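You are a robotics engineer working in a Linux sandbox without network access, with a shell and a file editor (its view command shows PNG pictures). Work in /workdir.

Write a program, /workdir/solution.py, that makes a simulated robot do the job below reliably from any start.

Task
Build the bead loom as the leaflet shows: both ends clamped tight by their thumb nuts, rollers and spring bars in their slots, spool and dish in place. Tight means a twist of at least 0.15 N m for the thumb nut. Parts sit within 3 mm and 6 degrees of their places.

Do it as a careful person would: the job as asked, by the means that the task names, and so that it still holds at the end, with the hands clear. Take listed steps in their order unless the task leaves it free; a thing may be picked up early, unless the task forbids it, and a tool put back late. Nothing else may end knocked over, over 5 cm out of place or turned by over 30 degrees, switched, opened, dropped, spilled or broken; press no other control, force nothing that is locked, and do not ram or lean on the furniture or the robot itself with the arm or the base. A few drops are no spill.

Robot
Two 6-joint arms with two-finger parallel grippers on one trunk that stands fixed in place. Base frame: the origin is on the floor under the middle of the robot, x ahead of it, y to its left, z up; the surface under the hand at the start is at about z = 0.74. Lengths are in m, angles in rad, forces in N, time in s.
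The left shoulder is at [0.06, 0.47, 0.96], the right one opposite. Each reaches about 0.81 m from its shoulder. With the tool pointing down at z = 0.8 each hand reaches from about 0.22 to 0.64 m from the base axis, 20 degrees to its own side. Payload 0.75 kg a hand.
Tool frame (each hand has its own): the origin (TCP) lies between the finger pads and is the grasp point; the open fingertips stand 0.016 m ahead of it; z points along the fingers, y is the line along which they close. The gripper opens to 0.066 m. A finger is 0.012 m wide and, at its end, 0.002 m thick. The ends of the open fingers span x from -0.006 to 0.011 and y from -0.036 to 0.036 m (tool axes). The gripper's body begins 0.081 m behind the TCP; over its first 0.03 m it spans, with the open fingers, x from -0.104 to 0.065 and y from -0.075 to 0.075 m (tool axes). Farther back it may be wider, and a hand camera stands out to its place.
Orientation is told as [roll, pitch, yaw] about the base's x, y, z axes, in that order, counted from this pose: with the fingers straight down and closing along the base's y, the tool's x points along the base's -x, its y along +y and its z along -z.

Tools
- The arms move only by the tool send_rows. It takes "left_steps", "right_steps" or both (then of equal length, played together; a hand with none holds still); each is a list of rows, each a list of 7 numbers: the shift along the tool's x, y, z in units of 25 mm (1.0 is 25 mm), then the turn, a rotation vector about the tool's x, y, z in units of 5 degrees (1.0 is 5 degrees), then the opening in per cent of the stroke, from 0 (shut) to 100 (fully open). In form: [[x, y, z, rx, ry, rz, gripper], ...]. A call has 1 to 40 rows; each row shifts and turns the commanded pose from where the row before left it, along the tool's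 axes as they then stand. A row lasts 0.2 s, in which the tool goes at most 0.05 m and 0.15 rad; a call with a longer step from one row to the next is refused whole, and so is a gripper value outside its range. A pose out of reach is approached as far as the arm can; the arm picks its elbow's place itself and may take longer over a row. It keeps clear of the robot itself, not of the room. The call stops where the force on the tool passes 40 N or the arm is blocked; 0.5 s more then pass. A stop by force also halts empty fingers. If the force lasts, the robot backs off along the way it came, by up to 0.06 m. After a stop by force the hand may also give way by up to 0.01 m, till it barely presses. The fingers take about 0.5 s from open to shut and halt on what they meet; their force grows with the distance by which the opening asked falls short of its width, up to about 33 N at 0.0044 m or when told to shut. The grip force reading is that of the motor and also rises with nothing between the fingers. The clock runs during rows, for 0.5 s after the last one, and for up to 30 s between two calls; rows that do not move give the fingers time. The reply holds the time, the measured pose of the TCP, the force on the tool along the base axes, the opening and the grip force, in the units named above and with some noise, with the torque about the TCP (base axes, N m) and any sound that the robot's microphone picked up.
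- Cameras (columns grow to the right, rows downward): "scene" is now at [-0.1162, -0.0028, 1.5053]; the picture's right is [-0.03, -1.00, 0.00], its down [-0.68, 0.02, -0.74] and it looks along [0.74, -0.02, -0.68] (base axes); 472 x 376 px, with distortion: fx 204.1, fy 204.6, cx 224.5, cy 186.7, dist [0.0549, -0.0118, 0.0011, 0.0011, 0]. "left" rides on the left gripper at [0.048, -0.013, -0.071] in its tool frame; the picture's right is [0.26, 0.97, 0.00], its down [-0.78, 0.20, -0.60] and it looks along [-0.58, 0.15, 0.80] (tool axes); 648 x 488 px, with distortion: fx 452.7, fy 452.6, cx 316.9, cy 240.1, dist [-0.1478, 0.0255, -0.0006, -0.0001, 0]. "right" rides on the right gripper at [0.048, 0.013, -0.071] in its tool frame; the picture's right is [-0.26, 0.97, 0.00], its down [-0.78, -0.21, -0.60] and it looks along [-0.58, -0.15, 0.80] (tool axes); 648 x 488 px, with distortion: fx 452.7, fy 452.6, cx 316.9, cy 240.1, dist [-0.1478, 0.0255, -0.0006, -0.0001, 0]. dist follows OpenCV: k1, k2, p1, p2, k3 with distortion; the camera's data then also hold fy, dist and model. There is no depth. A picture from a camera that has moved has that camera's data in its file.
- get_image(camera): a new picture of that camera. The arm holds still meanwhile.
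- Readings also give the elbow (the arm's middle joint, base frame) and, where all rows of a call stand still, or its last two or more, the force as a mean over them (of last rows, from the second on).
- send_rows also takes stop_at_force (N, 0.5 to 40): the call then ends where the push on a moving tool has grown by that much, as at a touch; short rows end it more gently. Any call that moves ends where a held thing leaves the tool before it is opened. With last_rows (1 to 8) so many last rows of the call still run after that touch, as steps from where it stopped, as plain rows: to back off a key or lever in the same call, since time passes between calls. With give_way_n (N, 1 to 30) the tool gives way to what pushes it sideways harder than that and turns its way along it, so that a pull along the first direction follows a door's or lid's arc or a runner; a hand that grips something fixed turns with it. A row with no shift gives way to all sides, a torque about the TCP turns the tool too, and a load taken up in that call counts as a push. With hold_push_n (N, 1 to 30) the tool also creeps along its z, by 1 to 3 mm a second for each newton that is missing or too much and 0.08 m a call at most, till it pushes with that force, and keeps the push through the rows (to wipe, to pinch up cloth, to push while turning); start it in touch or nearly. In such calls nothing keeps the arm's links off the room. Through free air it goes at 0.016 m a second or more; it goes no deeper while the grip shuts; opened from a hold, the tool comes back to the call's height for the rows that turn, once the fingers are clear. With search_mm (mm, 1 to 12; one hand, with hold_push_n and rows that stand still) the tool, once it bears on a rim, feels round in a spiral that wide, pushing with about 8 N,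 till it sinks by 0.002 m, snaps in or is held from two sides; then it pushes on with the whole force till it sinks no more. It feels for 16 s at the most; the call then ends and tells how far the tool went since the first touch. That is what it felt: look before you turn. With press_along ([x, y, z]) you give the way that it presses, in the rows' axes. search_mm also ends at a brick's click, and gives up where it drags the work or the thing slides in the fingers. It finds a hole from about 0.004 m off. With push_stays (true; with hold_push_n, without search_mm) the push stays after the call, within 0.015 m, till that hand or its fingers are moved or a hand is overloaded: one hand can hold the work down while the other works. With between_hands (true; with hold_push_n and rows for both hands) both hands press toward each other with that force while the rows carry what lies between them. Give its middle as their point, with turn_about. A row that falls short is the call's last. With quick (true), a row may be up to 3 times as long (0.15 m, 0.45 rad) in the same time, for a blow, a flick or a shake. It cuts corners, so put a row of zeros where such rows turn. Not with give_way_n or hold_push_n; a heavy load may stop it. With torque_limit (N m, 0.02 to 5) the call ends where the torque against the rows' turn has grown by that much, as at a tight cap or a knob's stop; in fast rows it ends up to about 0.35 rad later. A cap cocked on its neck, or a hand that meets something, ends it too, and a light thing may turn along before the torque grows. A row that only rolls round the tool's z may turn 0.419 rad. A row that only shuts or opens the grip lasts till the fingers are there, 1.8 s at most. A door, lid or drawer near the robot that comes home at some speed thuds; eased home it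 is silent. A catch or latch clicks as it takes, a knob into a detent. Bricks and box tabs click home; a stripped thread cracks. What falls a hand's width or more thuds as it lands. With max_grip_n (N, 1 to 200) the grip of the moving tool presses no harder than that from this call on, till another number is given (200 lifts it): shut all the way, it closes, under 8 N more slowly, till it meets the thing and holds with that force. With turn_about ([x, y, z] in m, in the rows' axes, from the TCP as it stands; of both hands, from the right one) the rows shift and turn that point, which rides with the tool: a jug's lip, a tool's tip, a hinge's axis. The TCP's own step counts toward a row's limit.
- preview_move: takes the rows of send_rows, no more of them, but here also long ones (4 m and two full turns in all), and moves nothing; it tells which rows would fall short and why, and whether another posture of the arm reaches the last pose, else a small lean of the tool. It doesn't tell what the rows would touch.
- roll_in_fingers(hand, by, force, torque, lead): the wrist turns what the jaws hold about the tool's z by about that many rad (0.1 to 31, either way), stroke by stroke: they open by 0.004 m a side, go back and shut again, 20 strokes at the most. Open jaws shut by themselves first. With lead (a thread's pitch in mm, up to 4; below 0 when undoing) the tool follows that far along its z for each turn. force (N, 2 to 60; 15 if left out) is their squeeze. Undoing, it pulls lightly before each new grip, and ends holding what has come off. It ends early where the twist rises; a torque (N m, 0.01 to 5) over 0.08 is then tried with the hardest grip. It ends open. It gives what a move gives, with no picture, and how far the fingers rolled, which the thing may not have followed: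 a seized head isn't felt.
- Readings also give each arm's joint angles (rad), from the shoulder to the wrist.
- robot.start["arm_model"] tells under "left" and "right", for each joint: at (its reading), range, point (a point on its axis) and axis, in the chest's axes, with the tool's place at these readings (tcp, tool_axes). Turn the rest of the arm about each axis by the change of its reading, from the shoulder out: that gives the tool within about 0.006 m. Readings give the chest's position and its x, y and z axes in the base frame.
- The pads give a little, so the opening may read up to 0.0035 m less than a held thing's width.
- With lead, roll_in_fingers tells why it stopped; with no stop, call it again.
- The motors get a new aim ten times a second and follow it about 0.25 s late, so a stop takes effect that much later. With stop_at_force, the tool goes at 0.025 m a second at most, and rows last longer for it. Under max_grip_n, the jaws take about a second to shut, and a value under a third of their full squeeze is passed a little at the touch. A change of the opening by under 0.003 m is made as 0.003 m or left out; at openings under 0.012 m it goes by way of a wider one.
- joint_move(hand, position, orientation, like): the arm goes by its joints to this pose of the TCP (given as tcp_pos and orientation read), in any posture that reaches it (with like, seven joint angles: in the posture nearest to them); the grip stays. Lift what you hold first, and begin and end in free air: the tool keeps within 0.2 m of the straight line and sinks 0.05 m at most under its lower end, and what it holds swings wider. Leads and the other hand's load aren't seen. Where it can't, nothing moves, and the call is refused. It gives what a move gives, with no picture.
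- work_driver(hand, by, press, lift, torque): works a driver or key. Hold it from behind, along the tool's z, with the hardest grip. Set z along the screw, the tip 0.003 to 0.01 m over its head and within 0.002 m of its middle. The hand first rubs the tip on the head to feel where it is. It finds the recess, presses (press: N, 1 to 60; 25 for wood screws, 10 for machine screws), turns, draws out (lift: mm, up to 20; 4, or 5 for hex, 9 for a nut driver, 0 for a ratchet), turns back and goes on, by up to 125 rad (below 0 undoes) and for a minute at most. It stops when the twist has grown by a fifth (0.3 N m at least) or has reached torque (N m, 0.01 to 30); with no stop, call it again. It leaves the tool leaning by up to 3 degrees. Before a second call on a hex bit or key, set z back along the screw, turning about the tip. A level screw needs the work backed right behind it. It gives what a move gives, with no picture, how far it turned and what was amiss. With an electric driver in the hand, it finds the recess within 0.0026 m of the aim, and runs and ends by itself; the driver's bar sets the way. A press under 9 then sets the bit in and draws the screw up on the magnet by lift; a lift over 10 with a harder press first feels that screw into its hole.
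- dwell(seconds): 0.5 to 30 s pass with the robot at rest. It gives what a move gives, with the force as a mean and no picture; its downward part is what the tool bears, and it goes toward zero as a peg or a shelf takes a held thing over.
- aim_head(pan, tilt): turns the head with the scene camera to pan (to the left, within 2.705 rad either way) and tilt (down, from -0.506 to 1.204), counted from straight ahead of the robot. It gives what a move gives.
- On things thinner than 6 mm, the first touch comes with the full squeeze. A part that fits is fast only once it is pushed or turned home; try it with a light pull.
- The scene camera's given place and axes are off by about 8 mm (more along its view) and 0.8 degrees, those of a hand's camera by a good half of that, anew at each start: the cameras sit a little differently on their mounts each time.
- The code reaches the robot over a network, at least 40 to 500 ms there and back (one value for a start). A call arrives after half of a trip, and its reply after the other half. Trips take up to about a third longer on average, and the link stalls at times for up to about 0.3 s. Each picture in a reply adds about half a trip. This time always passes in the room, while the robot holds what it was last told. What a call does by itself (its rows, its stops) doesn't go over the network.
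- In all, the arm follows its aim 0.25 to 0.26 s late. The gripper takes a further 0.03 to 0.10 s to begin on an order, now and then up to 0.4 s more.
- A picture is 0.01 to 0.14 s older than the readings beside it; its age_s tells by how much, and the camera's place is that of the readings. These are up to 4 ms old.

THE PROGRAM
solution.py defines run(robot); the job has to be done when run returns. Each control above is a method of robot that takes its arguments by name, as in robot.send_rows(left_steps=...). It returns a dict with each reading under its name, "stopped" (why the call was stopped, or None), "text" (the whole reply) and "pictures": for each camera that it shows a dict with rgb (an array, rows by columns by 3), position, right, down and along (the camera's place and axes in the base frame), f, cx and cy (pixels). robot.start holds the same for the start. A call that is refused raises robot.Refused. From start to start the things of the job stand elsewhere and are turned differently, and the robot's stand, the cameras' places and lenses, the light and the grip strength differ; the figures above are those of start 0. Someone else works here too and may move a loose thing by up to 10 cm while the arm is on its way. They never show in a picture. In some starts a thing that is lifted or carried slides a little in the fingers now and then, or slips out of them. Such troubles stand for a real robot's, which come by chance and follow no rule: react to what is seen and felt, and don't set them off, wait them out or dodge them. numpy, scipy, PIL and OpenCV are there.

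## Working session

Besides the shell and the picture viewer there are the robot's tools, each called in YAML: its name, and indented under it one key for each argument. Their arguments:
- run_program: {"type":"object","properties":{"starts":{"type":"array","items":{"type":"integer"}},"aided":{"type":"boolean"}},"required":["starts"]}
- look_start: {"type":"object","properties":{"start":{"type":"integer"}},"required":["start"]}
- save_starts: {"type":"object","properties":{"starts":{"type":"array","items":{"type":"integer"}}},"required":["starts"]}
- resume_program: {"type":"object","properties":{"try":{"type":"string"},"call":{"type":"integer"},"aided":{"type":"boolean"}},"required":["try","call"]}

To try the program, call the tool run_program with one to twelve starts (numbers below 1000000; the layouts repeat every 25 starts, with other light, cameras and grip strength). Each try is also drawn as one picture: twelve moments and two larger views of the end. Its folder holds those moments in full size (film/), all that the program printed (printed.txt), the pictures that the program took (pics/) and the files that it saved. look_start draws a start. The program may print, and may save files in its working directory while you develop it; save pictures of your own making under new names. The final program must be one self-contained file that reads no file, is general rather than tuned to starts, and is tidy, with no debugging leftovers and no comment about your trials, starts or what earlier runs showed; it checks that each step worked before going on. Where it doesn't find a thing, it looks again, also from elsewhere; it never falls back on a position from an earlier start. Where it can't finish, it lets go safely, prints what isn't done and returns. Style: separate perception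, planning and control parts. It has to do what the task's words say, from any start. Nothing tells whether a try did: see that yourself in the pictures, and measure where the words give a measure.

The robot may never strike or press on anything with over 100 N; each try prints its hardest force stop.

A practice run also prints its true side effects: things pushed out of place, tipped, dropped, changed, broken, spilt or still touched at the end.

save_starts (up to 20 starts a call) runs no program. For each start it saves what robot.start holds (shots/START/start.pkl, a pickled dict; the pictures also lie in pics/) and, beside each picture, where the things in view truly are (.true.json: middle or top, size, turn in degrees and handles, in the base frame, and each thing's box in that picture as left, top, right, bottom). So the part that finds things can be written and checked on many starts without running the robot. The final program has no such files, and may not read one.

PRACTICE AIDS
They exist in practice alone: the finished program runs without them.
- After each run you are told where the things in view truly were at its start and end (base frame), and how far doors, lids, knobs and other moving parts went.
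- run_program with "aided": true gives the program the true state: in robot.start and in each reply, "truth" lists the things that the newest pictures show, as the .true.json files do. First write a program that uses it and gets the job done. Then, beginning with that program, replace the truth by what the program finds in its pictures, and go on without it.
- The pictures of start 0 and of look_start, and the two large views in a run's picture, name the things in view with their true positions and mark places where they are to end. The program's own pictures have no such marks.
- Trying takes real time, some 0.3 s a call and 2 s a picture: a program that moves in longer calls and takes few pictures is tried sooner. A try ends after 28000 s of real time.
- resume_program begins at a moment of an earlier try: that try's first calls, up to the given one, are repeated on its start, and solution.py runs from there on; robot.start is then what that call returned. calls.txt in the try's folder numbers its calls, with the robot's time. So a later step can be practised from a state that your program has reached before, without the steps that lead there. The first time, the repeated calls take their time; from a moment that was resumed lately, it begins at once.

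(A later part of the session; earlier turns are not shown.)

View /workdir/runs/024_start7/film.png

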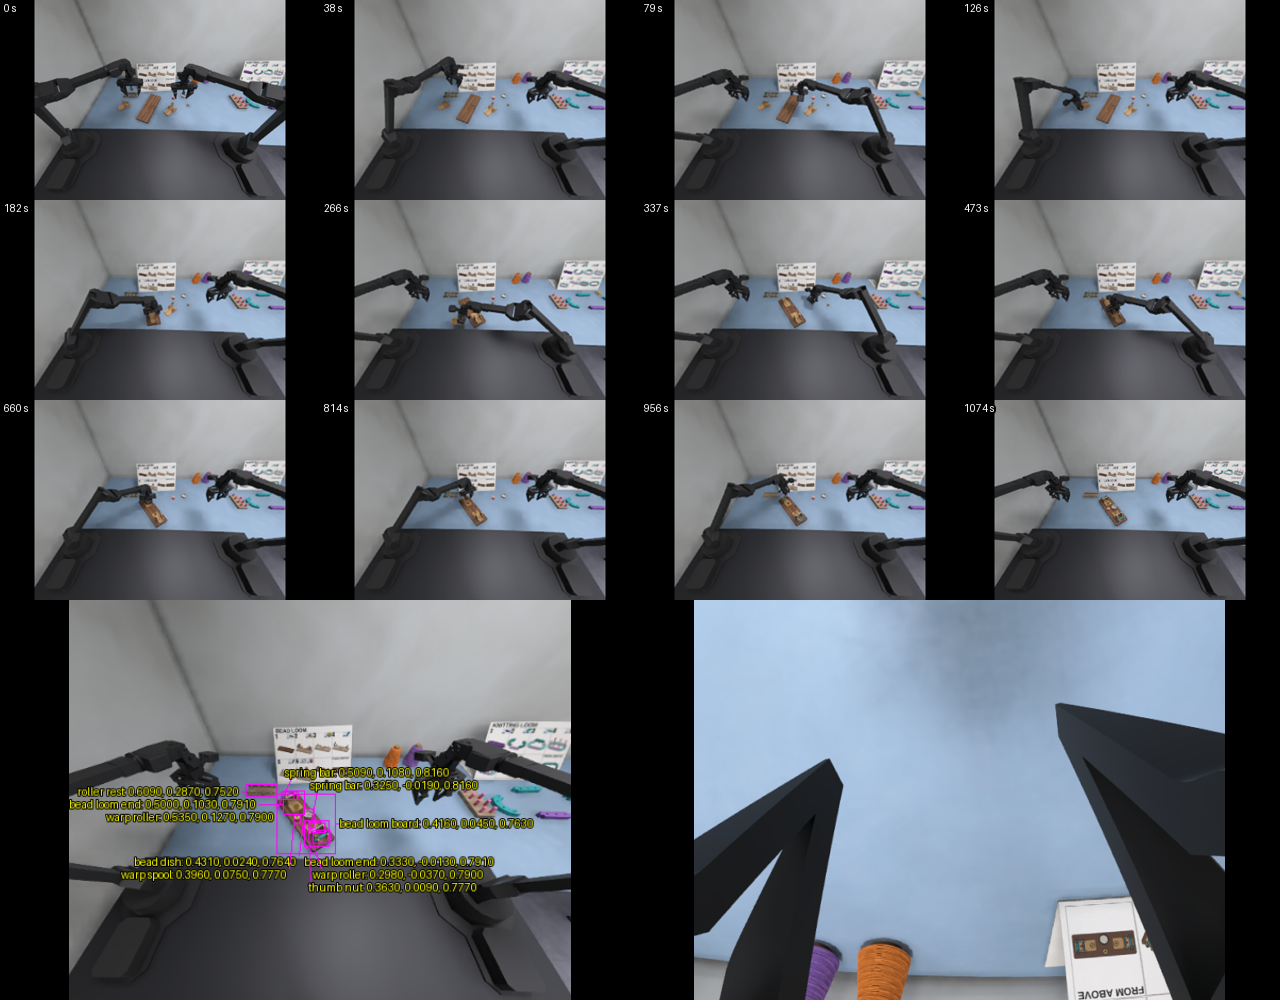

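```bash
cd /workdir; grep -E "ratchet|TIGHTEN|SETBACK" runs/024_start6/log.txt | cut -c1-130 | head -150
```

```text
207 324s TIGHTEN nut[353.5   1.1 769. ]
217 344s   ratchet (3, 0.0327, 24) twist 0.07 w23.7 24.4 [353.55   1.35 787.57]
220 353s   ratchet (3, 0.0327, 24) twist 0.1 w25.0 23.9 [354.75   1.66 790.67]
221 360s   ratchet (3, 0.0327, 24) twist 0.08 w25.0 23.6 [357.63   2.18 795.87]
222 368s   ratchet (3, 0.0327, 24) twist 0.0 w25.0 23.5 [356.04   1.88 794.18]
227 381s   ratchet (3, 0.0327, 24) twist 0.07 w25.0 23.9 [356.64   1.45 788.96]
228 388s   ratchet (3, 0.0327, 24) twist 0.01 w25.0 23.4 [358.14   0.87 790.48]
229 395s   ratchet (3, 0.0327, 24) twist 0.11 w25.0 24.1 [359.94   1.59 794.79]
230 402s   ratchet (3, 0.0327, 24) twist 0.0 w25.0 23.6 [359.84   1.38 795.18]
234 413s   ratchet (3, 0.0327, 24) twist 0.07 w25.0 24.7 [357.16  -0.25 786.78]
235 420s   ratchet (3, 0.0327, 24) twist 0.1 w25.0 24.4 [359.54   0.98 792.88]
236 427s   ratchet (3, 0.0327, 24) twist 0.09 w25.0 24.0 [357.64   1.57 791.28]
237 435s   ratchet (3, 0.0327, 24) twist 0.03 w25.0 23.9 [359.64   1.98 792.87]
240 444s   ratchet (3, 0.0327, 24) twist 0.05 w25.0 23.6 [363.23   0.99 793.49]
241 451s   ratchet (3, 0.0327, 24) twist 0.07 w25.0 23.6 [360.34   1.58 791.88]
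242 458s   ratchet (3, 0.0327, 24) twist 0.08 w25.0 24.0 [361.54   1.98 793.98]
243 466s   ratchet (3, 0.0327, 24) twist 0.08 w25.0 23.8 [359.74   2.07 791.38]
246 475s   ratchet (3, 0.0327, 24) twist 0.17 w24.8 24.5 [362.83   1.88 790.38]
247 478s   ratchet (1, 0.0327, 28) twist 0.21 w24.8 23.8 [361.33   1.98 789.28]
248 481s   ratchet (1, 0.0327, 28) twist 0.15 w24.8 23.5 [360.05   1.66 789.78]
249 484s   ratchet (1, 0.0327, 28) twist 0.18 w24.8 24.2 [361.43   2.18 790.18]
252 488s   ratchet (1, 0.0327, 28) twist 0.21 w24.8 23.9 [360.94   1.97 789.97]
253 491s   ratchet (1, 0.0327, 28) twist 0.24 w24.8 24.2 [361.93   1.88 790.48]
271 520s SETBACK the board isn't where it was
354 684s TIGHTEN nut[457.   84.3 769.8]
366 708s   ratchet (3, 0.0327, 24) twist 0.04 w24.8 23.4 [456.64  83.77 791.5 ]
367 715s   ratchet (3, 0.0327, 24) twist -0.03 w24.8 23.4 [457.93  85.37 791.87]
368 722s   ratchet (3, 0.0327, 24) twist 0.06 w24.8 23.9 [457.62  85.   791.64]
369 729s   ratchet (3, 0.0327, 24) twist 0.02 w24.8 24.3 [458.84  84.57 792.59]
373 740s   ratchet (3, 0.0327, 24) twist 0.04 w25.0 24.0 [461.11  86.28 789.61]
374 747s   ratchet (3, 0.0327, 24) twist 0.01 w25.0 23.6 [460.43  84.1  791.65]
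375 754s   ratchet (3, 0.0327, 24) twist 0.05 w24.8 23.7 [460.03  84.9  791.34]
376 761s   ratchet (3, 0.0327, 24) twist 0.05 w24.8 23.9 [461.42  84.81 791.51]
381 772s   ratchet (3, 0.0327, 24) twist 0.05 w25.0 23.8 [462.82  83.82 792.53]
382 779s   ratchet (3, 0.0327, 24) twist 0.03 w25.0 24.2 [461.81  84.98 790.74]
383 786s   ratchet (3, 0.0327, 24) twist 0.09 w25.0 24.5 [462.22  84.4  791.94]
384 792s   ratchet (3, 0.0327, 24) twist 0.0 w25.0 24.5 [462.51  83.83 792.92]
389 804s   ratchet (3, 0.0327, 24) twist -0.01 w25.0 24.0 [466.99  84.84 792.18]
390 811s   ratchet (3, 0.0327, 24) twist 0.06 w25.0 24.0 [464.79  83.9  791.14]
391 818s   ratchet (3, 0.0327, 24) twist 0.03 w25.0 23.7 [465.58  83.31 791.14]
392 825s   ratchet (3, 0.0327, 24) twist 0.02 w25.0 24.0 [464.01  84.69 790.63]
398 837s   ratchet (3, 0.0327, 24) twist 0.14 w24.7 24.1 [471.42  84.97 795.06]
399 840s   ratchet (1, 0.0327, 28) twist 0.16 w24.7 24.5 [469.8   86.32 793.17]
400 842s   ratchet (1, 0.0327, 28) twist 0.11 w24.3 24.3 [464.71  82.81 792.26]
401 845s   ratchet (1, 0.0327, 28) twist 0.12 w25.0 24.3 [468.1   84.23 794.02]
407 858s   ratchet (3, 0.0327, 24) twist 0.05 w0.0 19.1 [476.44  81.99 800.61]
411 862s SETBACK the nut doesn't get tight
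415 866s TIGHTEN nut[468.1  85.5 770.1]
428 883s SETBACK the left arm was stopped: stopped in row 20 (left hand): the held thing left the tool; the commanded pose is now 
432 888s TIGHTEN nut[468.1  86.1 770.1]
445 910s   ratchet (3, 0.0327, 24) twist 0.11 w25.0 24.6 [472.72 101.72 789.98]
446 917s   ratchet (3, 0.0327, 24) twist 0.14 w25.0 23.7 [474.43  99.36 791.59]
447 920s   ratchet (1, 0.0327, 28) twist 0.15 w25.0 24.5 [474.53  99.65 791.29]
448 923s   ratchet (1, 0.0327, 28) twist 0.14 w25.0 23.8 [474.35  98.3  791.16]
453 930s   ratchet (1, 0.0327, 28) twist 0.21 w25.0 23.4 [478.68  97.58 795.31]
454 933s   ratchet (1, 0.0327, 28) twist 0.16 w25.0 24.1 [477.63  99.   793.65]
455 936s   ratchet (1, 0.0327, 28) twist 0.11 w25.0 23.4 [475.36  98.98 790.47]
456 938s   ratchet (1, 0.0327, 28) twist 0.13 w25.0 23.9 [474.75  99.07 789.77]
459 943s   ratchet (1, 0.0327, 28) twist 0.14 w25.0 23.9 [474.57 101.47 788.13]
460 945s   ratchet (1, 0.0327, 28) twist 0.1 w25.0 24.0 [474.39  99.09 791.06]
461 948s   ratchet (1, 0.0327, 28) twist 0.16 w25.0 24.1 [477.25 100.61 792.82]
462 951s   ratchet (1, 0.0327, 28) twist 0.14 w25.0 23.9 [475.98  99.51 791.03]
465 955s   ratchet (1, 0.0327, 28) twist 0.15 w25.0 24.0 [477.48  99.34 793.52]
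466 958s   ratchet (1, 0.0327, 28) twist 0.11 w25.0 23.8 [477.49  99.23 793.12]
467 961s   ratchet (1, 0.0327, 28) twist 0.2 w25.0 24.0 [478.1   98.94 793.53]
468 964s   ratchet (1, 0.0327, 28) twist 0.15 w25.0 24.0 [477.96 100.71 792.61]
471 968s   ratchet (1, 0.0327, 28) twist 0.09 w25.0 24.1 [477.87 100.7  792.02]
472 971s   ratchet (1, 0.0327, 28) twist 0.12 w25.0 24.5 [478.25 101.68 792.33]
473 978s   ratchet (3, 0.0327, 24) twist 0.07 w25.1 24.2 [478.65 100.8  792.11]
474 985s   ratchet (3, 0.0327, 24) twist 0.14 w25.0 23.9 [477.95 102.66 789.71]
478 992s   ratchet (1, 0.0327, 28) twist 0.16 w25.1 24.3 [478.27 102.5  793.29]
479 995s   ratchet (1, 0.0327, 28) twist 0.12 w25.1 24.2 [478.3  102.11 791.99]
480 998s   ratchet (1, 0.0327, 28) twist 0.11 w25.0 24.4 [476.97 103.65 790.11]
481 1005s   ratchet (3, 0.0327, 24) twist 0.13 w25.1 24.2 [477.65 102.3  792.9 ]
485 1012s   ratchet (1, 0.0327, 28) twist 0.15 w25.1 24.1 [482.28 101.05 794.56]
486 1015s   ratchet (1, 0.0327, 28) twist 0.11 w25.1 24.1 [479.43 101.84 791.66]
487 1017s   ratchet (1, 0.0327, 28) twist 0.12 w25.1 23.9 [478.96 101.96 789.03]
488 1024s   ratchet (3, 0.0327, 24) twist 0.14 w25.1 23.8 [478.76 102.07 790.32]
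494 1033s   ratchet (1, 0.0327, 28) twist 0.11 w25.1 23.5 [481.81 102.08 793.61]
495 1035s   ratchet (1, 0.0327, 28) twist 0.13 w25.1 24.7 [481.95 101.9  792.7 ]
496 1038s   ratchet (1, 0.0327, 28) twist 0.17 w25.1 24.1 [483.46 102.69 792.19]
497 1041s   ratchet (1, 0.0327, 28) twist 0.14 w25.1 24.0 [481.75 102.67 790.31]
500 1045s   ratchet (1, 0.0327, 28) twist 0.1 w25.1 24.4 [481.53 103.17 792.1 ]
501 1048s   ratchet (1, 0.0327, 28) twist 0.07 w25.1 24.2 [481.33 103.86 790.99]
502 1055s   ratchet (3, 0.0327, 24) twist 0.14 w25.1 24.1 [481.54 103.17 792.  ]
503 1058s   ratchet (1, 0.0327, 28) twist 0.14 w25.1 23.9 [483.14 101.82 792.77]
509 1066s   ratchet (1, 0.0327, 28) twist 0.14 w25.1 24.4 [486.6  101.62 794.07]
510 1069s   ratchet (1, 0.0327, 28) twist 0.19 w25.1 24.2 [484.02 102.76 788.99]
511 1072s   ratchet (1, 0.0327, 28) twist 0.09 w25.1 23.9 [485.02 102.47 791.2 ]
512 1074s   ratchet (1, 0.0327, 28) twist 0.1 w25.1 24.1 [484.31 102.26 791.52]
516 1078s SETBACK the nut doesn't get tight
520 1083s TIGHTEN nut[482.1 101.3 769.8]
531 1099s   ratchet (3, 0.0327, 24) twist 0.14 w25.1 23.4 [481.68 107.18 790.71]
532 1101s   ratchet (1, 0.0327, 28) twist 0.18 w25.1 24.2 [484.1  105.97 792.83]
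533 1104s   ratchet (1, 0.0327, 28) twist 0.14 w25.1 23.3 [482.6  104.54 793.31]
534 1107s   ratchet (1, 0.0327, 28) twist 0.08 w25.1 23.8 [484.21 104.55 793.3 ]
540 1117s   ratchet (1, 0.0327, 28) twist 0.14 w25.1 24.2 [484.75 103.88 794.09]
541 1120s   ratchet (1, 0.0327, 28) twist 0.1 w25.1 24.1 [486.26 104.2  793.35]
542 1122s   ratchet (1, 0.0327, 28) twist 0.14 w25.1 24.2 [484.62 106.46 790.63]
543 1125s   ratchet (1, 0.0327, 28) twist 0.11 w25.1 23.8 [483.82 105.16 791.57]
546 1129s   ratchet (1, 0.0327, 28) twist 0.19 w25.1 23.7 [485.03 104.58 792.56]
547 1132s   ratchet (1, 0.0327, 28) twist 0.18 w25.1 23.7 [485.12 105.47 791.14]
548 1135s   ratchet (1, 0.0327, 28) twist 0.15 w25.1 23.8 [485.54 105.15 791.68]
549 1138s   ratchet (1, 0.0327, 28) twist 0.12 w25.1 24.2 [484.42 106.83 790.26]
552 1142s   ratchet (1, 0.0327, 28) twist 0.12 w25.1 23.7 [482.32 107.09 789.3 ]
553 1148s   ratchet (3, 0.0327, 24) twist 0.13 w25.1 24.3 [484.33 107.04 791.15]
554 1151s   ratchet (1, 0.0327, 28) twist 0.18 w25.1 24.2 [484.54 106.75 792.16]
555 1154s   ratchet (1, 0.0327, 28) twist 0.17 w25.1 24.2 [484.23 106.85 791.55]
558 1159s   ratchet (1, 0.0327, 28) twist 0.14 w25.1 24.5 [485.03 106.87 793.34]
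559 1162s   ratchet (1, 0.0327, 28) twist 0.18 w25.1 24.0 [485.15 106.28 792.74]
560 1164s   ratchet (1, 0.0327, 28) twist 0.14 w25.1 24.2 [485.05 106.28 791.83]
561 1167s   ratchet (1, 0.0327, 28) twist 0.14 w25.1 24.6 [486.1  107.15 793.05]
564 1171s   ratchet (1, 0.0327, 28) twist 0.09 w25.1 23.5 [485.97 106.58 790.72]
565 1174s   ratchet (1, 0.0327, 28) twist 0.13 w25.1 23.8 [485.31 107.13 792.47]
566 1177s   ratchet (1, 0.0327, 28) twist 0.08 w25.1 23.7 [485.91 108.24 791.53]
567 1180s   ratchet (1, 0.0327, 28) twist 0.19 w25.1 24.5 [484.65 106.86 789.83]
570 1184s   ratchet (1, 0.0327, 28) twist 0.1 w25.1 24.0 [485.82 107.25 793.15]
571 1188s   ratchet (1, 0.0327, 28) twist 0.1 w25.1 24.5 [487.83 107.29 793.1 ]
572 1194s   ratchet (3, 0.0327, 24) twist 0.13 w24.8 24.1 [487.43 106.97 792.84]
573 1197s   ratchet (1, 0.0327, 28) twist 0.1 w24.8 23.9 [487.81 107.16 792.82]
576 1201s   ratchet (1, 0.0327, 28) twist 0.18 w25.0 23.6 [488.52 108.25 791.21]
577 1204s   ratchet (1, 0.0327, 28) twist 0.11 w25.0 24.4 [487.09 107.84 791.83]
578 1207s   ratchet (1, 0.0327, 28) twist 0.17 w25.0 24.1 [486.62 109.2  788.74]
579 1210s   ratchet (1, 0.0327, 28) twist 0.14 w25.0 24.0 [486.73 107.83 790.44]
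582 1213s   ratchet (1, 0.0327, 28) twist 0.13 w25.0 24.1 [488.11 108.24 792.43]
583 1216s   ratchet (1, 0.0327, 28) twist 0.16 w25.0 23.9 [489.52 109.45 792.5 ]
584 1219s   ratchet (1, 0.0327, 28) twist 0.19 w25.0 23.5 [489.34 107.79 792.79]
585 1222s   ratchet (1, 0.0327, 28) twist 0.11 w25.0 24.2 [488.32 108.75 791.41]
588 1226s   ratchet (1, 0.0327, 28) twist 0.12 w25.0 24.4 [487.82 108.24 792.04]
589 1233s   ratchet (3, 0.0327, 24) twist 0.19 w25.1 24.3 [490.75 108.5  793.47]
590 1235s   ratchet (1, 0.0327, 28) twist 0.16 w25.0 24.1 [488.91 109.94 790.59]
591 1238s   ratchet (1, 0.0327, 28) twist 0.17 w25.1 24.6 [488.83 107.86 793.32]
595 1242s SETBACK the nut doesn't get tight
599 1246s TIGHTEN nut[487.9 107.3 769.8]
610 1263s   ratchet (3, 0.0327, 24) twist 0.21 w25.1 24.0 [491.31 108.85 793.71]
611 1266s   ratchet (1, 0.0327, 28) twist 0.21 w25.1 23.8 [491.29 111.05 791.75]
612 1269s   ratchet (1, 0.0327, 28) twist 0.17 w25.1 23.6 [491.87 108.54 793.52]
613 1272s   ratchet (1, 0.0327, 28) twist 0.16 w25.1 23.9 [491.51 108.05 790.81]
619 1280s   ratchet (1, 0.0327, 28) twist 0.21 w25.0 24.0 [496.71 107.02 796.98]
620 1283s   ratchet (1, 0.0327, 28) twist 0.23 w25.1 24.3 [494.6  108.56 792.8 ]
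621 1286s   ratchet (1, 0.0327, 28) twist 0.16 w25.1 24.1 [493.19 108.94 791.2 ]
```

```bash
cd /workdir; awk '$1>=243 && $1<=285' runs/024_start6/log.txt | cut -c1-150; echo; awk '$1>=392 && $1<=445' runs/024_start6/log.txt | cut -c1-150
```

```text
243 466s   ratchet (3, 0.0327, 24) twist 0.08 w25.0 23.8 [359.74   2.07 791.38]
244 468s   grip 37.7 -> 38.0 0.0 [359.13   2.37 791.27]
245 468s   fit 245 nut held m0.82 e0.82 p0.92 s1.00 [ 0.64 -0.05 -2.81  0.01  0.91  0.  ]
246 475s   ratchet (3, 0.0327, 24) twist 0.17 w24.8 24.5 [362.83   1.88 790.38]
247 478s   ratchet (1, 0.0327, 28) twist 0.21 w24.8 23.8 [361.33   1.98 789.28]
248 481s   ratchet (1, 0.0327, 28) twist 0.15 w24.8 23.5 [360.05   1.66 789.78]
249 484s   ratchet (1, 0.0327, 28) twist 0.18 w24.8 24.2 [361.43   2.18 790.18]
250 485s   grip 37.7 -> 37.8 0.1 [361.14   1.87 790.28]
251 485s   fit 251 nut held m0.79 e0.79 p0.90 s1.00 [ 0.51  0.05 -3.28  0.26  0.58  0.  ]
252 488s   ratchet (1, 0.0327, 28) twist 0.21 w24.8 23.9 [360.94   1.97 789.97]
253 491s   ratchet (1, 0.0327, 28) twist 0.24 w24.8 24.2 [361.93   1.88 790.48]
254 493s   grip 37.7 -> 37.8 0.1 [361.43   2.27 790.47]
255 494s   go r [356.79   4.66 849.57] err [-3.81  1.22 -1.35 -0.14  0.18  0.33] F [1.4, 2.0, -5.6] w37.8
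255 494s CONFIRM right nut[358.    1.6 768.9]
256 497s   go r [342.64 -20.49 853.04] err [-2.63 -4.41 -6.42 -0.67  0.45  0.38] F [-3.6, -4.7, 2.3] w65.8
257 497s   fit 257 loom01  m0.35 e0.35 p0.87 s0.65 [ 0.7  -0.1  -0.09 -0.22 -0.21 -5.46]
257 497s   fit 257 nut  m0.86 e0.86 p0.88 s1.00 [-0.12  0.17  1.94  1.55 -4.14 -0.01]
257 497s CHECKPOINT
257 497s CARRY_OUT right nut[ 494.5 -180.5  739.5]->nut[461.8  76.4 769.4] cost 1.6 lean 28
257 497s TAKE right nut[ 494.5 -180.5  739.5] 
258 503s   go r [ 466.44 -192.    783.57] err [ 1.66 -2.24 -4.87 -0.79  0.42 -0.56] F [5.8, 5.6, -4.6] w65.8
259 503s   fit 259 nut  m0.94 e0.94 p0.80 s1.00 [-0.18 -0.01 -0.33  0.07  0.87 -0.  ]
260 505s   go r [ 482.4  -175.88  788.65] err [ 4.86  4.6  -0.33  0.35 -0.34  0.03] F [-3.0, -2.3, 2.9] w37.8
261 506s   go r [ 490.36 -176.63  776.32] err [ 4.84  3.85  2.36  0.45 -0.32 -0.02] F [-4.9, -3.6, 3.0] w37.8
262 507s   go r [ 489.28 -178.12  774.63] err [ 3.76  2.35  0.66  0.26 -0.26 -0.13] F [5.1, 3.4, -3.3] w37.8
263 508s   go r [ 486.71 -180.54  772.13] err [ 1.19 -0.06 -1.84 -0.15  0.03 -0.11] F [5.8, 4.4, -3.2] w37.8
264 509s   go r [ 492.15 -177.48  771.53] err [ 3.28  2.99  3.87  0.36 -0.6  -0.06] F [-4.8, -3.1, 3.7] w37.8
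265 510s   go r [ 494.53 -179.78  766.2 ] err [ 3.32  0.7   2.95  0.46 -0.36  0.22] F [-1.8, -0.3, 3.2] w37.8
266 511s   go r [ 491.14 -184.52  761.33] err [-0.07 -4.05 -1.91 -0.96  0.31 -0.13] F [1.3, 0.2, 2.2] w37.8
267 512s   go r [ 489.63 -185.12  759.51] err [-1.59 -4.65 -3.73 -0.6   0.44 -0.34] F [0.4, 1.2, 7.1] w37.1
268 513s   grip 0.0 -> 25.0 23.9 [ 489.02 -184.12  759.31]
268 513s LIFT right nut[ 494.3 -180.5  739.7]
269 514s   go r [ 485.6  -184.56  785.36] err [-3.42 -0.44 -3.95 -0.08  0.37 -0.13] F [5.8, 4.9, -6.7] w25.0
269 514s BRING right nut[461.8  76.4 769.4]
270 520s   go r [425.25  72.36 841.74] err [-8.62  0.29  0.08 -0.23  0.15  0.54] F [-7.5, -11.1, 0.7] w25.0
271 520s   fit 271 nut held m0.82 e0.82 p0.94 s0.98 [ 0.2   0.14  0.5  -0.83  0.44  0.45]
271 520s   fit 271 loom01  m0.43 e0.54 p0.90 s0.21 [ 8.4   1.18  0.66  0.2   0.42 -3.13]
271 520s   fit 271 loom01  m0.40 e0.48 p0.91 s0.25 [-3.66 -6.5   0.01  1.    0.26 -2.99]
271 520s SETBACK the board isn't where it was
271 520s RECOVER
272 526s   go r [425.1   71.81 871.91] err [-0.15 -0.55  1.91 -0.25  0.57  0.26] F [3.3, 4.8, -5.4] w25.0
273 527s joint_move {'hand': 'right'} stopped: None 
273 527s SEARCH 
274 529s   go r [358.32 -29.19 974.13] err [-4.35  4.26  4.86  0.14 -0.46  0.55] F [1.2, 2.1, -2.1] w24.8
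275 529s   fit 275 loom01  m0.86 e0.86 p0.86 s0.53 [  39.75   25.21   -0.01    0.24    0.03 -147.66]
275 529s   fit 275 loom01  m0.88 e0.88 p0.79 s0.51 [-0.03  0.01 -0.03  0.04  0.01  0.  ]
275 529s   fit 275 end  m0.41 e0.41 p0.96 s0.86 [  -1.87   -8.94   -0.2    -0.12    0.53 -147.09]
275 529s   fit 275 end  m0.37 e0.37 p0.88 s0.87 [-0.54 -0.06  0.17  0.13 -0.05  0.92]
275 529s   fit 275 end  m0.24 e0.24 p0.78 s0.73 [  22.37    7.      0.42    3.9     1.98 -147.53]
275 529s   fit 275 end  m0.18 e0.20 p0.56 s0.76 [-0.66 -0.49  0.02  0.13  0.19 -0.74]
275 529s   fit 275 loom01  m0.86 e0.86 p0.86 s0.53 [  39.75   25.21   -0.01    0.24    0.03 -147.66]
275 529s   fit 275 loom01  m0.88 e0.88 p0.79 s0.51 [-0.03  0.01 -0.03  0.04  0.01  0.  ]
276 540s   go r [352.38  62.67 878.97] err [-4.16  0.47 -5.25 -0.2   0.3  -0.2 ] F [0.1, 1.6, 2.5] w24.8
277 540s   fit 277 end  m0.52 e0.57 p0.86 s0.37 [  17.78  -18.93    0.28    0.41    0.15 -146.9 ]
277 540s   fit 277 end  m0.37 e0.40 p0.76 s0.37 [ 3.19  2.26  0.2  -0.06 -0.04 -0.13]
278 543s   go r [381.06 -27.03 932.09] err [ 0.8   1.61  0.64  0.15  0.36 -0.45] F [4.9, 8.7, -2.4] w24.8
279 543s   fit 279 loom01  m0.68 e0.75 p0.77 s0.33 [ -30.56  -10.85    0.94   -0.19   -0.11 -147.48]
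279 543s   fit 279 loom01  m0.75 e0.85 p0.81 s0.30 [-0.02 -0.05  0.07 -0.02  0.    0.  ]
279 543s   fit 279 end  m0.21 e0.21 p0.86 s0.74 [  0.81 -18.1    0.11  -0.04  -0.12 122.46]
279 543s   fit 279 end  m0.20 e0.20 p0.77 s0.51 [ 0.74 -0.95 -0.1   0.01 -0.08  0.28]
279 543s   fit 279 loom01  m0.68 e0.75 p0.77 s0.33 [ -30.56  -10.85    0.94   -0.19   -0.11 -147.48]
279 543s   fit 279 loom01  m0.75 e0.85 p0.81 s0.30 [-0.02 -0.05  0.07 -0.02  0.    0.  ]
280 554s   go r [466.44 -54.   965.34] err [-1.67 -1.2  -3.58 -0.59 -0.13  0.35] F [-8.0, -7.3, -1.7] w24.8
281 554s   fit 281 end  m0.41 e0.41 p0.99 s0.91 [-0.08 -1.84  0.06  0.49 -0.14 32.35]
281 554s   fit 281 end  m0.14 e0.14 p0.86 s0.98 [ 0.15  0.07 -0.05 -0.04  0.04 -0.14]
281 554s   fit 281 end  m0.36 e0.42 p0.88 s0.28 [ -9.39 -26.54  -0.2    0.02   0.22 -28.7 ]
281 554s   fit 281 end  m0.25 e0.26 p0.70 s0.41 [ 3.27 -1.8  -0.1  -0.05 -0.09  2.62]
282 562s   go r [ 319.32 -378.6  1001.63] err [-0.68  1.4   1.63 -0.08 -0.23 -0.05] F [5.7, 2.1, 0.9] w24.8
283 563s   go l [286.8  277.05 979.1 ] err [-2.14  0.66 -0.39  0.28  0.3  -0.21] F [-4.0, 4.1, -1.7] w66.0
284 563s   fit 284 loom01  m0.83 e0.83 p0.81 s0.54 [-23.1  -24.59   0.56   0.19  -0.12  32.45]
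284 563s   fit 284 loom01  m0.75 e0.75 p0.84 s0.54 [-0.09  0.1   0.13  0.02 -0.01  0.03]
284 563s   fit 284 end  m0.39 e0.39 p0.81 s1.00 [ 12.31 -15.29   0.31   0.06  -0.09  33.58]
284 563s   fit 284 end  m0.18 e0.18 p0.74 s1.00 [ 1.87  1.53  0.13 -0.06  0.04  0.57]
284 563s   fit 284 loom01  m0.83 e0.83 p0.81 s0.54 [-23.1  -24.59   0.56   0.19  -0.12  32.45]
284 563s   fit 284 loom01  m0.75 e0.75 p0.84 s0.54 [-0.09  0.1   0.13  0.02 -0.01  0.03]
285 570s   go l [465.14 178.91 978.72] err [-3.8   2.52 -0.77  0.05 -0.06  0.01] F [-8.4, 6.7, -2.7] w66.0

392 825s   ratchet (3, 0.0327, 24) twist 0.02 w25.0 24.0 [464.01  84.69 790.63]
393 826s   grip 37.7 -> 38.0 0.1 [465.03  83.83 792.01]
394 826s   fit 394 nut held m0.76 e0.76 p0.90 s1.00 [ 1.66  0.37 -3.43 -0.7   1.08 -0.  ]
395 828s   go l [468.41  85.74 793.87] err [ 2.06 -0.79  1.81 -0.16 -0.24  0.16] F [1.0, -1.7, -1.0] w38.0
396 829s   go l [467.81  88.45 790.5 ] err [ 1.46  1.92 -1.55 -0.1   0.15  0.19] F [5.6, -5.3, -0.4] w38.0
397 830s   go l [465.59  87.27 790.2 ] err [-0.76  0.74 -1.86  0.2   0.15  0.2 ] F [5.5, -4.9, -0.9] w38.0
398 837s   ratchet (3, 0.0327, 24) twist 0.14 w24.7 24.1 [471.42  84.97 795.06]
399 840s   ratchet (1, 0.0327, 28) twist 0.16 w24.7 24.5 [469.8   86.32 793.17]
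400 842s   ratchet (1, 0.0327, 28) twist 0.11 w24.3 24.3 [464.71  82.81 792.26]
401 845s   ratchet (1, 0.0327, 28) twist 0.12 w25.0 24.3 [468.1   84.23 794.02]
402 846s   grip 37.7 -> 38.0 0.0 [468.19  84.06 794.08]
403 846s   fit 403 nut held m0.76 e0.76 p0.90 s1.00 [ 4.6  -0.24 -4.   -0.47  0.82 -0.  ]
404 848s   go l [477.33  81.98 800.72] err [ 6.38 -4.31  8.66 -0.79 -0.92 -0.26] F [-10.1, 9.7, 8.5] w38.4
405 850s   go l [477.17  82.6  800.69] err [ 6.22 -3.69  8.63 -1.   -1.16  0.17] F [5.7, -3.7, 14.0] w37.3
406 850s   go l [476.9   83.01 800.77] err [ 5.96 -3.28  8.71 -1.22 -1.34  0.24] F [10.6, -9.1, 14.3] w36.7
407 858s   ratchet (3, 0.0327, 24) twist 0.05 w0.0 19.1 [476.44  81.99 800.61]
408 859s   grip 37.7 -> 37.7 0.0 [474.15  78.6  800.97]
409 861s   go l [474.18  81.04 851.44] err [ 3.24 -5.25 -0.61 -0.34 -0.33 -0.08] F [-0.9, -1.6, -3.8] w38.0
409 861s CONFIRM left nut[468.3  84.5 770.1]
410 862s   go l [456.92  52.3  860.08] err [  0.61  -5.25 -10.37   0.12   0.1   -0.64] F [-9.4, 10.9, 0.1] w66.0
411 862s   fit 411 loom01  m0.81 e0.83 p0.88 s0.46 [ 0.15  0.54  0.54 -0.09 -0.12  0.46]
411 862s   fit 411 nut  m0.86 e0.86 p0.91 s1.00 [ 0.29  0.39 -4.   -2.03  0.02 -0.  ]
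411 862s SETBACK the nut doesn't get tight
411 862s RECOVER
413 864s   grip 66.0 -> 66.0 0.1 [458.43  50.74 860.78]
414 865s   go l [462.48  46.02 880.02] err [ 4.06 -4.71 10.02 -1.07 -0.96 -0.05] F [-5.5, 7.3, -2.7] w66.0
415 866s joint_move {'hand': 'left'} stopped: None 
415 866s CHECKPOINT
415 866s TIGHTEN nut[468.1  85.5 770.1]
416 868s   go l [455.13  70.41 858.61] err [-4.18  9.13 -2.61  0.56  0.6   0.39] F [12.1, -13.4, -2.2] w66.0
417 868s   fit 417 loom01  m0.75 e0.78 p0.89 s0.42 [ 0.08 -0.24  0.48  0.06 -0.04  0.17]
418 869s   go l [464.37  96.13 816.86] err [-6.39  8.96 -7.62  0.97  1.16  0.34] F [0.8, -0.2, 3.1] w38.0
419 870s   go l [462.57  97.69 801.37] err [-8.2  10.52 -6.11  1.46  1.62  0.04] F [-8.3, 7.8, 7.7] w37.4
420 872s   go l [463.19  96.94 801.42] err [-7.58  9.77 -6.06  1.37  1.27 -0.01] F [-8.4, 8.9, 9.1] w37.2
421 872s   go l [466.12  90.86 789.84] err [ -4.65   3.69 -17.63   0.6    0.82   0.25] F [-8.0, 8.5, 1.4] w38.0
422 873s   go l [468.82  88.17 789.37] err [-1.95  1.   -7.69 -0.14 -0.03  0.14] F [3.8, -2.4, 0.9] w38.0
423 874s   go l [469.23  87.87 786.76] err [-1.54  0.7  -5.3  -0.12 -0.09 -0.25] F [-7.7, 8.2, 6.7] w38.4
424 875s   go l [469.6   87.57 786.77] err [-1.16  0.4  -5.29  0.01  0.02 -0.26] F [-9.0, 8.8, 3.9] w38.1
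425 876s   go l [469.49  87.56 786.77] err [-1.28  0.39 -5.29  0.1   0.09 -0.27] F [-9.4, 9.1, 2.1] w38.0
426 877s   grip 37.7 -> 38.0 0.1 [469.49  87.56 786.77]
427 877s   fit 427 nut held m0.72 e0.72 p0.91 s1.00 [-0.04  0.81 -3.89 -0.86  0.74  0.  ]
428 883s send_rows {'max_grip_n': 24, 'turn_about': [0.0032, 0.0, 0.0]} stopped: stopped in row 20 (left hand): the held thing left the tool; the comm
428 883s SETBACK the left arm was stopped: stopped in row 20 (left hand): the held thing left the tool; the commanded pose is now the measured one
428 883s RECOVER
430 885s   grip 10.0 -> 10.0 0.2 [456.55  81.37 789.64]
431 887s   go l [460.82  79.55 875.18] err [ 4.27 -1.82  5.18 -0.65 -1.05  0.12] F [2.2, -1.0, -4.7] w10.0
432 888s joint_move {'hand': 'left'} stopped: None 
432 888s CHECKPOINT
432 888s TIGHTEN nut[468.1  86.1 770.1]
433 889s   go l [454.54  64.08 857.77] err [-4.83  2.2  -3.42  0.61  0.65 -0.02] F [-9.5, 11.3, 0.5] w66.0
434 889s   fit 434 loom01  m0.79 e0.81 p0.88 s0.46 [ 4.87  8.9   0.33  0.03 -0.02  0.7 ]
435 892s   go l [467.96 105.41 820.9 ] err [-7.16  7.85 -3.38  0.91  0.84  0.25] F [10.9, -10.9, -3.5] w38.0
436 894s   go l [472.84 101.49 802.58] err [-2.28  3.93 -4.7   0.72  0.59  0.02] F [-8.9, 8.6, 1.5] w38.0
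437 895s   go l [473.89  98.91 803.02] err [-1.23  1.35 -4.26  0.23  0.44 -0.23] F [-3.4, 4.5, 2.2] w38.0
438 896s   go l [477.16  95.78 812.66] err [ 2.03 -1.78  5.37 -0.56 -0.5  -0.18] F [0.9, -1.1, -4.4] w38.0
439 898s   go l [469.38 101.61 791.7 ] err [-5.75  4.05 -5.17  0.88  0.81  0.23] F [4.6, -4.0, 4.6] w39.0
440 899s   go l [472.82  98.36 788.58] err [-2.3   0.81 -3.29  0.53  0.4   0.1 ] F [-8.5, 8.5, 2.3] w38.0
441 900s   go l [476.1   95.07 795.07] err [ 0.98 -2.48  3.2  -0.36 -0.25  0.04] F [1.5, -1.3, -4.2] w38.0
442 901s   go l [469.62 101.91 787.87] err [-5.51  4.36 -4.    0.72  0.6  -0.08] F [11.5, -10.9, -4.1] w38.2
443 902s   grip 37.7 -> 38.2 0.3 [469.63 101.92 787.97]
444 902s   fit 444 nut held m0.71 e0.71 p0.89 s1.00 [-0.15  1.07 -3.98 -0.74  0.43  0.  ]
445 910s   ratchet (3, 0.0327, 24) twist 0.11 w25.0 24.6 [472.72 101.72 789.98]
```

```bash
cd /workdir; for s in 6 7 8 10 12 13 14 16; do echo start $s; grep -E "ratchet|TIGHTEN" runs/024_start$s/log.txt | awk '/TIGHTEN/{printf "\n  %s: ", $0} /ratchet/{printf "%s%s ", ($4=="(1,"?"*":""), $8} END{print ""}'; grep ratchet runs/024_start$s/log.txt | tail -1 | cut -c1-100; done
```

```text
start 6

  207 324s TIGHTEN nut[353.5   1.1 769. ]: 0.07 0.1 0.08 0.0 0.07 0.01 0.11 0.0 0.07 0.1 0.09 0.03 0.05 0.07 0.08 0.08 0.17 *0.21 *0.15 *0.18 *0.21 *0.24 
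  354 684s TIGHTEN nut[457.   84.3 769.8]: 0.04 -0.03 0.06 0.02 0.04 0.01 0.05 0.05 0.05 0.03 0.09 0.0 -0.01 0.06 0.03 0.02 0.14 *0.16 *0.11 *0.12 0.05 
  415 866s TIGHTEN nut[468.1  85.5 770.1]: 
  432 888s TIGHTEN nut[468.1  86.1 770.1]: 0.11 0.14 *0.15 *0.14 *0.21 *0.16 *0.11 *0.13 *0.14 *0.1 *0.16 *0.14 *0.15 *0.11 *0.2 *0.15 *0.09 *0.12 0.07 0.14 *0.16 *0.12 *0.11 0.13 *0.15 *0.11 *0.12 0.14 *0.11 *0.13 *0.17 *0.14 *0.1 *0.07 0.14 *0.14 *0.14 *0.19 *0.09 *0.1 
  520 1083s TIGHTEN nut[482.1 101.3 769.8]: 0.14 *0.18 *0.14 *0.08 *0.14 *0.1 *0.14 *0.11 *0.19 *0.18 *0.15 *0.12 *0.12 0.13 *0.18 *0.17 *0.14 *0.18 *0.14 *0.14 *0.09 *0.13 *0.08 *0.19 *0.1 *0.1 0.13 *0.1 *0.18 *0.11 *0.17 *0.14 *0.13 *0.16 *0.19 *0.11 *0.12 0.19 *0.16 *0.17 
  599 1246s TIGHTEN nut[487.9 107.3 769.8]: 0.21 *0.21 *0.17 *0.16 *0.21 *0.23 *0.16 
621 1286s   ratchet (1, 0.0327, 28) twist 0.16 w25.1 24.1 [493.19 108.94 791.2 ]
start 7

  207 359s TIGHTEN nut[344.4  17.7 768.8]: 0.08 0.03 0.09 0.02 0.04 0.04 0.01 0.03 0.04 0.09 0.04 0.05 0.01 0.09 0.07 0.07 0.18 *0.17 *0.18 *0.22 *0.17 *0.19 *0.17 
  311 618s TIGHTEN nut[451.5  79.6 768.7]: 0.01 0.04 0.06 0.0 0.04 0.02 0.07 0.02 0.03 -0.01 0.03 0.01 0.04 0.04 0.03 0.05 0.08 0.15 *0.15 *0.11 *0.17 *0.13 *0.17 *0.17 *0.17 *0.19 *0.19 
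371 811s   ratchet (1, 0.0327, 28) twist 0.19 w25.1 22.6 [467.97  80.3  792.08]
start 8

  129 221s TIGHTEN nut[387.   46.8 769.2]: 0.06 -0.01 0.02 -0.01 0.03 0.01 0.08 0.07 0.0 0.0 0.03 0.02 0.03 0.01 0.01 -0.06 0.23 *0.2 *0.28 *-0.06 
  180 396s TIGHTEN nut[381.   37.5 769.4]: 0.19 *0.13 *0.17 *0.25 *0.21 *0.25 *0.23 
  228 483s TIGHTEN nut[416.9 157.7 770.2]: -0.01 0.03 0.02 0.02 0.03 0.0 0.12 0.07 0.11 0.08 0.0 0.01 0.06 0.1 -0.01 0.03 0.06 0.21 *0.19 *0.18 *0.21 *0.2 *0.17 *0.21 
275 678s   ratchet (1, 0.0327, 28) twist 0.21 w25.2 24.2 [414.13 154.44 790.61]
start 10

  173 295s TIGHTEN nut[387.4  27.6 769.1]: 0.04 0.06 0.06 0.06 0.05 0.04 0.06 0.04 0.07 0.03 0.05 0.02 0.06 0.03 0.04 0.02 0.17 *0.2 *0.2 *0.17 *0.16 *0.25 *0.17 
  251 516s TIGHTEN nut[479.9 102.5 769.6]: 0.04 -0.02 0.01 0.03 0.07 0.04 0.04 0.01 0.03 0.08 0.06 0.06 0.01 0.02 0.02 -0.03 0.1 0.04 0.1 0.08 0.07 0.13 *0.1 *0.13 *0.15 *0.12 *0.15 *0.17 *0.14 *0.16 *0.2 *0.12 *0.16 *0.18 *0.14 *0.13 *0.17 *0.16 *0.15 *0.17 
  366 824s TIGHTEN nut[461.6 121.6 769.9]: 0.12 0.13 *0.18 *0.1 *0.21 *0.22 *0.19 *0.22 
391 880s   ratchet (1, 0.0327, 28) twist 0.22 w25.0 25.7 [468.   122.26 791.38]
start 12

  227 341s TIGHTEN nut[448.1  93.4 769.7]: 0.03 0.03 0.05 0.02 0.07 0.07 0.08 0.09 0.1 0.03 0.07 0.01 0.04 0.09 0.03 0.06 0.0 0.18 *0.14 *0.18 *0.18 *0.16 *0.14 *0.12 *0.23 
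  317 561s TIGHTEN nut[362.4  14.1 769. ]: 0.0 -0.01 0.0 0.01 0.04 0.05 -0.02 0.03 0.02 0.04 0.02 0.01 0.08 0.0 0.07 0.05 0.39 *0.2 *0.16 *0.26 *0.17 
364 718s   ratchet (1, 0.0327, 28) twist 0.17 w24.9 25.2 [353.95  11.55 789.36]
start 13

  165 252s TIGHTEN nut[348.7  59.9 769.7]: 0.06 0.07 0.01 0.09 0.05 0.04 0.12 0.13 *0.07 *-0.04 0.08 0.07 0.01 0.06 0.07 0.09 0.12 0.24 *0.27 *0.16 *0.25 *0.2 
  244 484s TIGHTEN nut[322.  177.5 770.6]: 0.02 0.11 0.05 0.08 -0.02 0.06 0.12 0.06 0.01 0.11 0.08 0.05 0.09 0.05 0.11 0.09 0.23 *0.19 *0.31 *0.32 
289 664s   ratchet (1, 0.0327, 28) twist 0.32 w24.7 29.3 [319.76 161.58 792.48]
start 14

  156 249s TIGHTEN nut[324.   -3.3 769.7]: 0.03 -0.02 0.02 0.06 0.03 0.05 0.08 0.06 0.03 0.06 0.08 0.07 0.07 0.09 0.1 0.02 0.14 *0.21 *0.24 *0.24 *0.27 
  229 458s TIGHTEN nut[431.7  76.6 770.8]: 0.04 0.01 0.03 0.03 0.08 0.09 0.04 0.03 0.07 0.05 0.06 0.0 0.01 0.04 0.06 0.06 0.07 0.16 *0.22 *0.22 *0.31 *0.32 
283 634s   ratchet (1, 0.0327, 28) twist 0.32 w24.8 25.4 [450.63  74.78 792.29]
start 16

  172 316s TIGHTEN nut[336.4  12.3 769. ]: 0.1 0.04 0.03 0.06 0.1 0.08 0.05 0.02 0.07 0.0 0.06 0.04 0.07 0.03 0.12 0.09 0.17 *0.29 *0.27 *0.27 
  243 527s TIGHTEN nut[444.   93.3 770. ]: 0.0 0.05 0.03 0.0 0.04 0.04 0.03 0.02 0.08 0.03 -0.01 0.03 0.04 0.08 0.02 0.06 0.23 *0.35 *0.34 *0.4 
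288 703s   ratchet (1, 0.0327, 28) twist 0.4 w24.5 30.8 [456.44  96.06 792.95]
```

```bash
cd /workdir; cat dev/m11.py; echo ------; cat dev/m10.py; echo -----; cat runs/023_start0/printed.txt | cut -c1-170 | tail -60
```

```text
def truth(arm):
    r=arm.robot.get_image(camera=arm.hand);T=r['truth'];T=T['things'] if isinstance(T,dict) else T
    p=arm.tool[:3,3];n=min([t for t in T if t['name']=='thumb nut'],key=lambda t:np.linalg.norm(t['centre']-p));b=[t for t in T if t['name']=='bead loom board'][0]
    return n,b
def run(robot):
    robot=Spy(robot);b=restore(robot,*RESUME);W=b.world
    try:
        for t in W.things: u,_,v=np.linalg.svd(t.frame[:3,:3]);t.frame=pose(u@v,t.frame[:3,3])
        nut=[n for n in W.seated('nut') if not n.tight][0];arm,local=plan_tightening(b.arms,nut)
        stance=lambda:levelled(nut.seat)@local
        b.refit(b.look_at(arm,nut.middle,.17,stance()[:3,:3]),W.board)
        arm.opening=.04;b.travel(arm,arm.calibration.joints(raised(stance(),.06)))
        b.approach(arm,nut,stance())
        def go(n,sq,log=True):
            tw=arm.ratchet(stance(),n,.0327,sq)
            if log:
                N,B=truth(arm);print(n,sq,'tw',tw,'lag %.3f'%(arm.sent[5]-arm.joints[5]),'F',arm.reply[arm.hand+'_gripper_force'],'w%.1f'%(arm.width*1e3),'yaw',(N['yaw']-B['yaw'])%360,B['yaw'])
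        def centre():
            arm.grip(opening_for('nut'))
            if W.follow_nut(arm.look(),nut)>1.5*MM: arm.settle(stance(),1.6*MM)
        last=None
        for i in range(17):
            if i%4==0: centre()
            go(4 if i<11 else 1+2*(i<12),12,False);N,B=truth(arm);y=(N['yaw']-B['yaw'])%360
            if i>11 and abs(y-last)<6: break
            last=y
        centre();go(1,12)
        for rep in range(2):
            centre();arm.opening=0;arm.send([arm.row()],max_grip_n=200);q0=arm.joints[5];c=0;out=[]
            for d in [-6]*4+[3]*4+[1.5]*20+[4]*4:
                c+=d;arm.sent=arm.sent+[0,0,0,0,0,d*DEG];arm.send([arm.row(spin(d*DEG*Z))],turn_about=PADS.tolist());N,B=truth(arm)
                out.append('%.0f/%.1f/%.2f/%d'%(c,c-(arm.joints[5]-q0)/DEG,arm.reply[arm.hand+'_moment'][2],(N['yaw']-B['yaw'])%360))
            print(arm.reply[arm.hand+'_gripper_force'],arm.width,B['yaw'],' '.join(out))
            arm.grip(opening_for('nut'));arm.go(raised(stance(),.06));arm.regain_track();b.approach(arm,nut,stance())
    except Exception: say(traceback.format_exc()[-500:],echo=True)
    dump()
------
def truth(arm):
    r=arm.robot.get_image(camera=arm.hand);T=r['truth'];T=T['things'] if isinstance(T,dict) else T
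    p=arm.tool[:3,3];n=min([t for t in T if t['name']=='thumb nut'],key=lambda t:np.linalg.norm(t['centre']-p));b=[t for t in T if t['name']=='bead loom board'][0]
    return n,b
def run(robot):
    global PADS
    robot=Spy(robot);b=restore(robot,*RESUME);W=b.world
    try:
        nut=[n for n in W.seated('nut') if not n.tight][0];arm,local0=plan_tightening(b.arms,nut)
        for tip,side in [(6,3.2),(9,3.2),(3,3.2),(11,3.2),(1.5,3.2),(6,0.5),(3,0.5),(9,.5),(6,6),(3,6),(9,6),(3,-1.5)]:
            local=local0@shift((3.2-side)*MM,0,(6-tip)*MM);PADS=np.array([side*MM,0,0])
            stance=lambda:levelled(nut.seat)@local
            out=[]
            for k in range(3):
                arm.grip(opening_for('nut'));W.follow_nut(arm.look(),nut);arm.settle(stance(),1.0*MM)
                try: tw=arm.ratchet(stance(),1,.0327,200)
                except Setback as e:
                    out.append('STOP');arm.grip(opening_for('nut'));arm.go(raised(stance(),.06));arm.regain_track();b.approach(arm,nut,stance());continue
                lag=arm.sent[5]-arm.joints[5];p=carry(inverse(arm.tool)@levelled(nut.seat),[0,0,0])/MM;w=arm.width
                arm.read(robot.dwell(seconds=1));N,B=truth(arm)
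                out.append('tw%.2f/%.2f lag%.0f/%.0f x%.1f tip%.1f w%.1f y%d'%(tw,arm.reply[arm.hand+'_moment'][2],lag*1e3,(arm.sent[5]-arm.joints[5])*1e3,p[0],p[2]-16,w*1e3,(N['yaw']-B['yaw'])%360))
            print(tip,side,' | '.join(out))
    except Exception: say(traceback.format_exc()[-500:],echo=True)
    dump()
-----
1 12 tw 0.09 lag 0.009 F 9.4 w25.4 yaw 151.0 39.0
32.7 0.0248 38.0 -6/-0.6/-0.11/156 -12/-0.4/-0.12/162 -18/-0.6/-0.06/168 -24/-0.4/-0.04/174 -21/0.4/0.06/172 -18/0.7/0.07/169 -15/1.0/0.12/166 -12/0.9/0.10/163 -10/0.9/0.
32.6 0.0248 35.0 -6/-1.7/-0.20/144 -12/-1.5/-0.17/150 -18/-1.2/-0.09/156 -24/-1.1/-0.18/160 -21/1.0/0.16/159 -18/1.3/0.14/156 -15/1.3/0.17/154 -12/1.5/0.18/151 -10/1.7/0.
```

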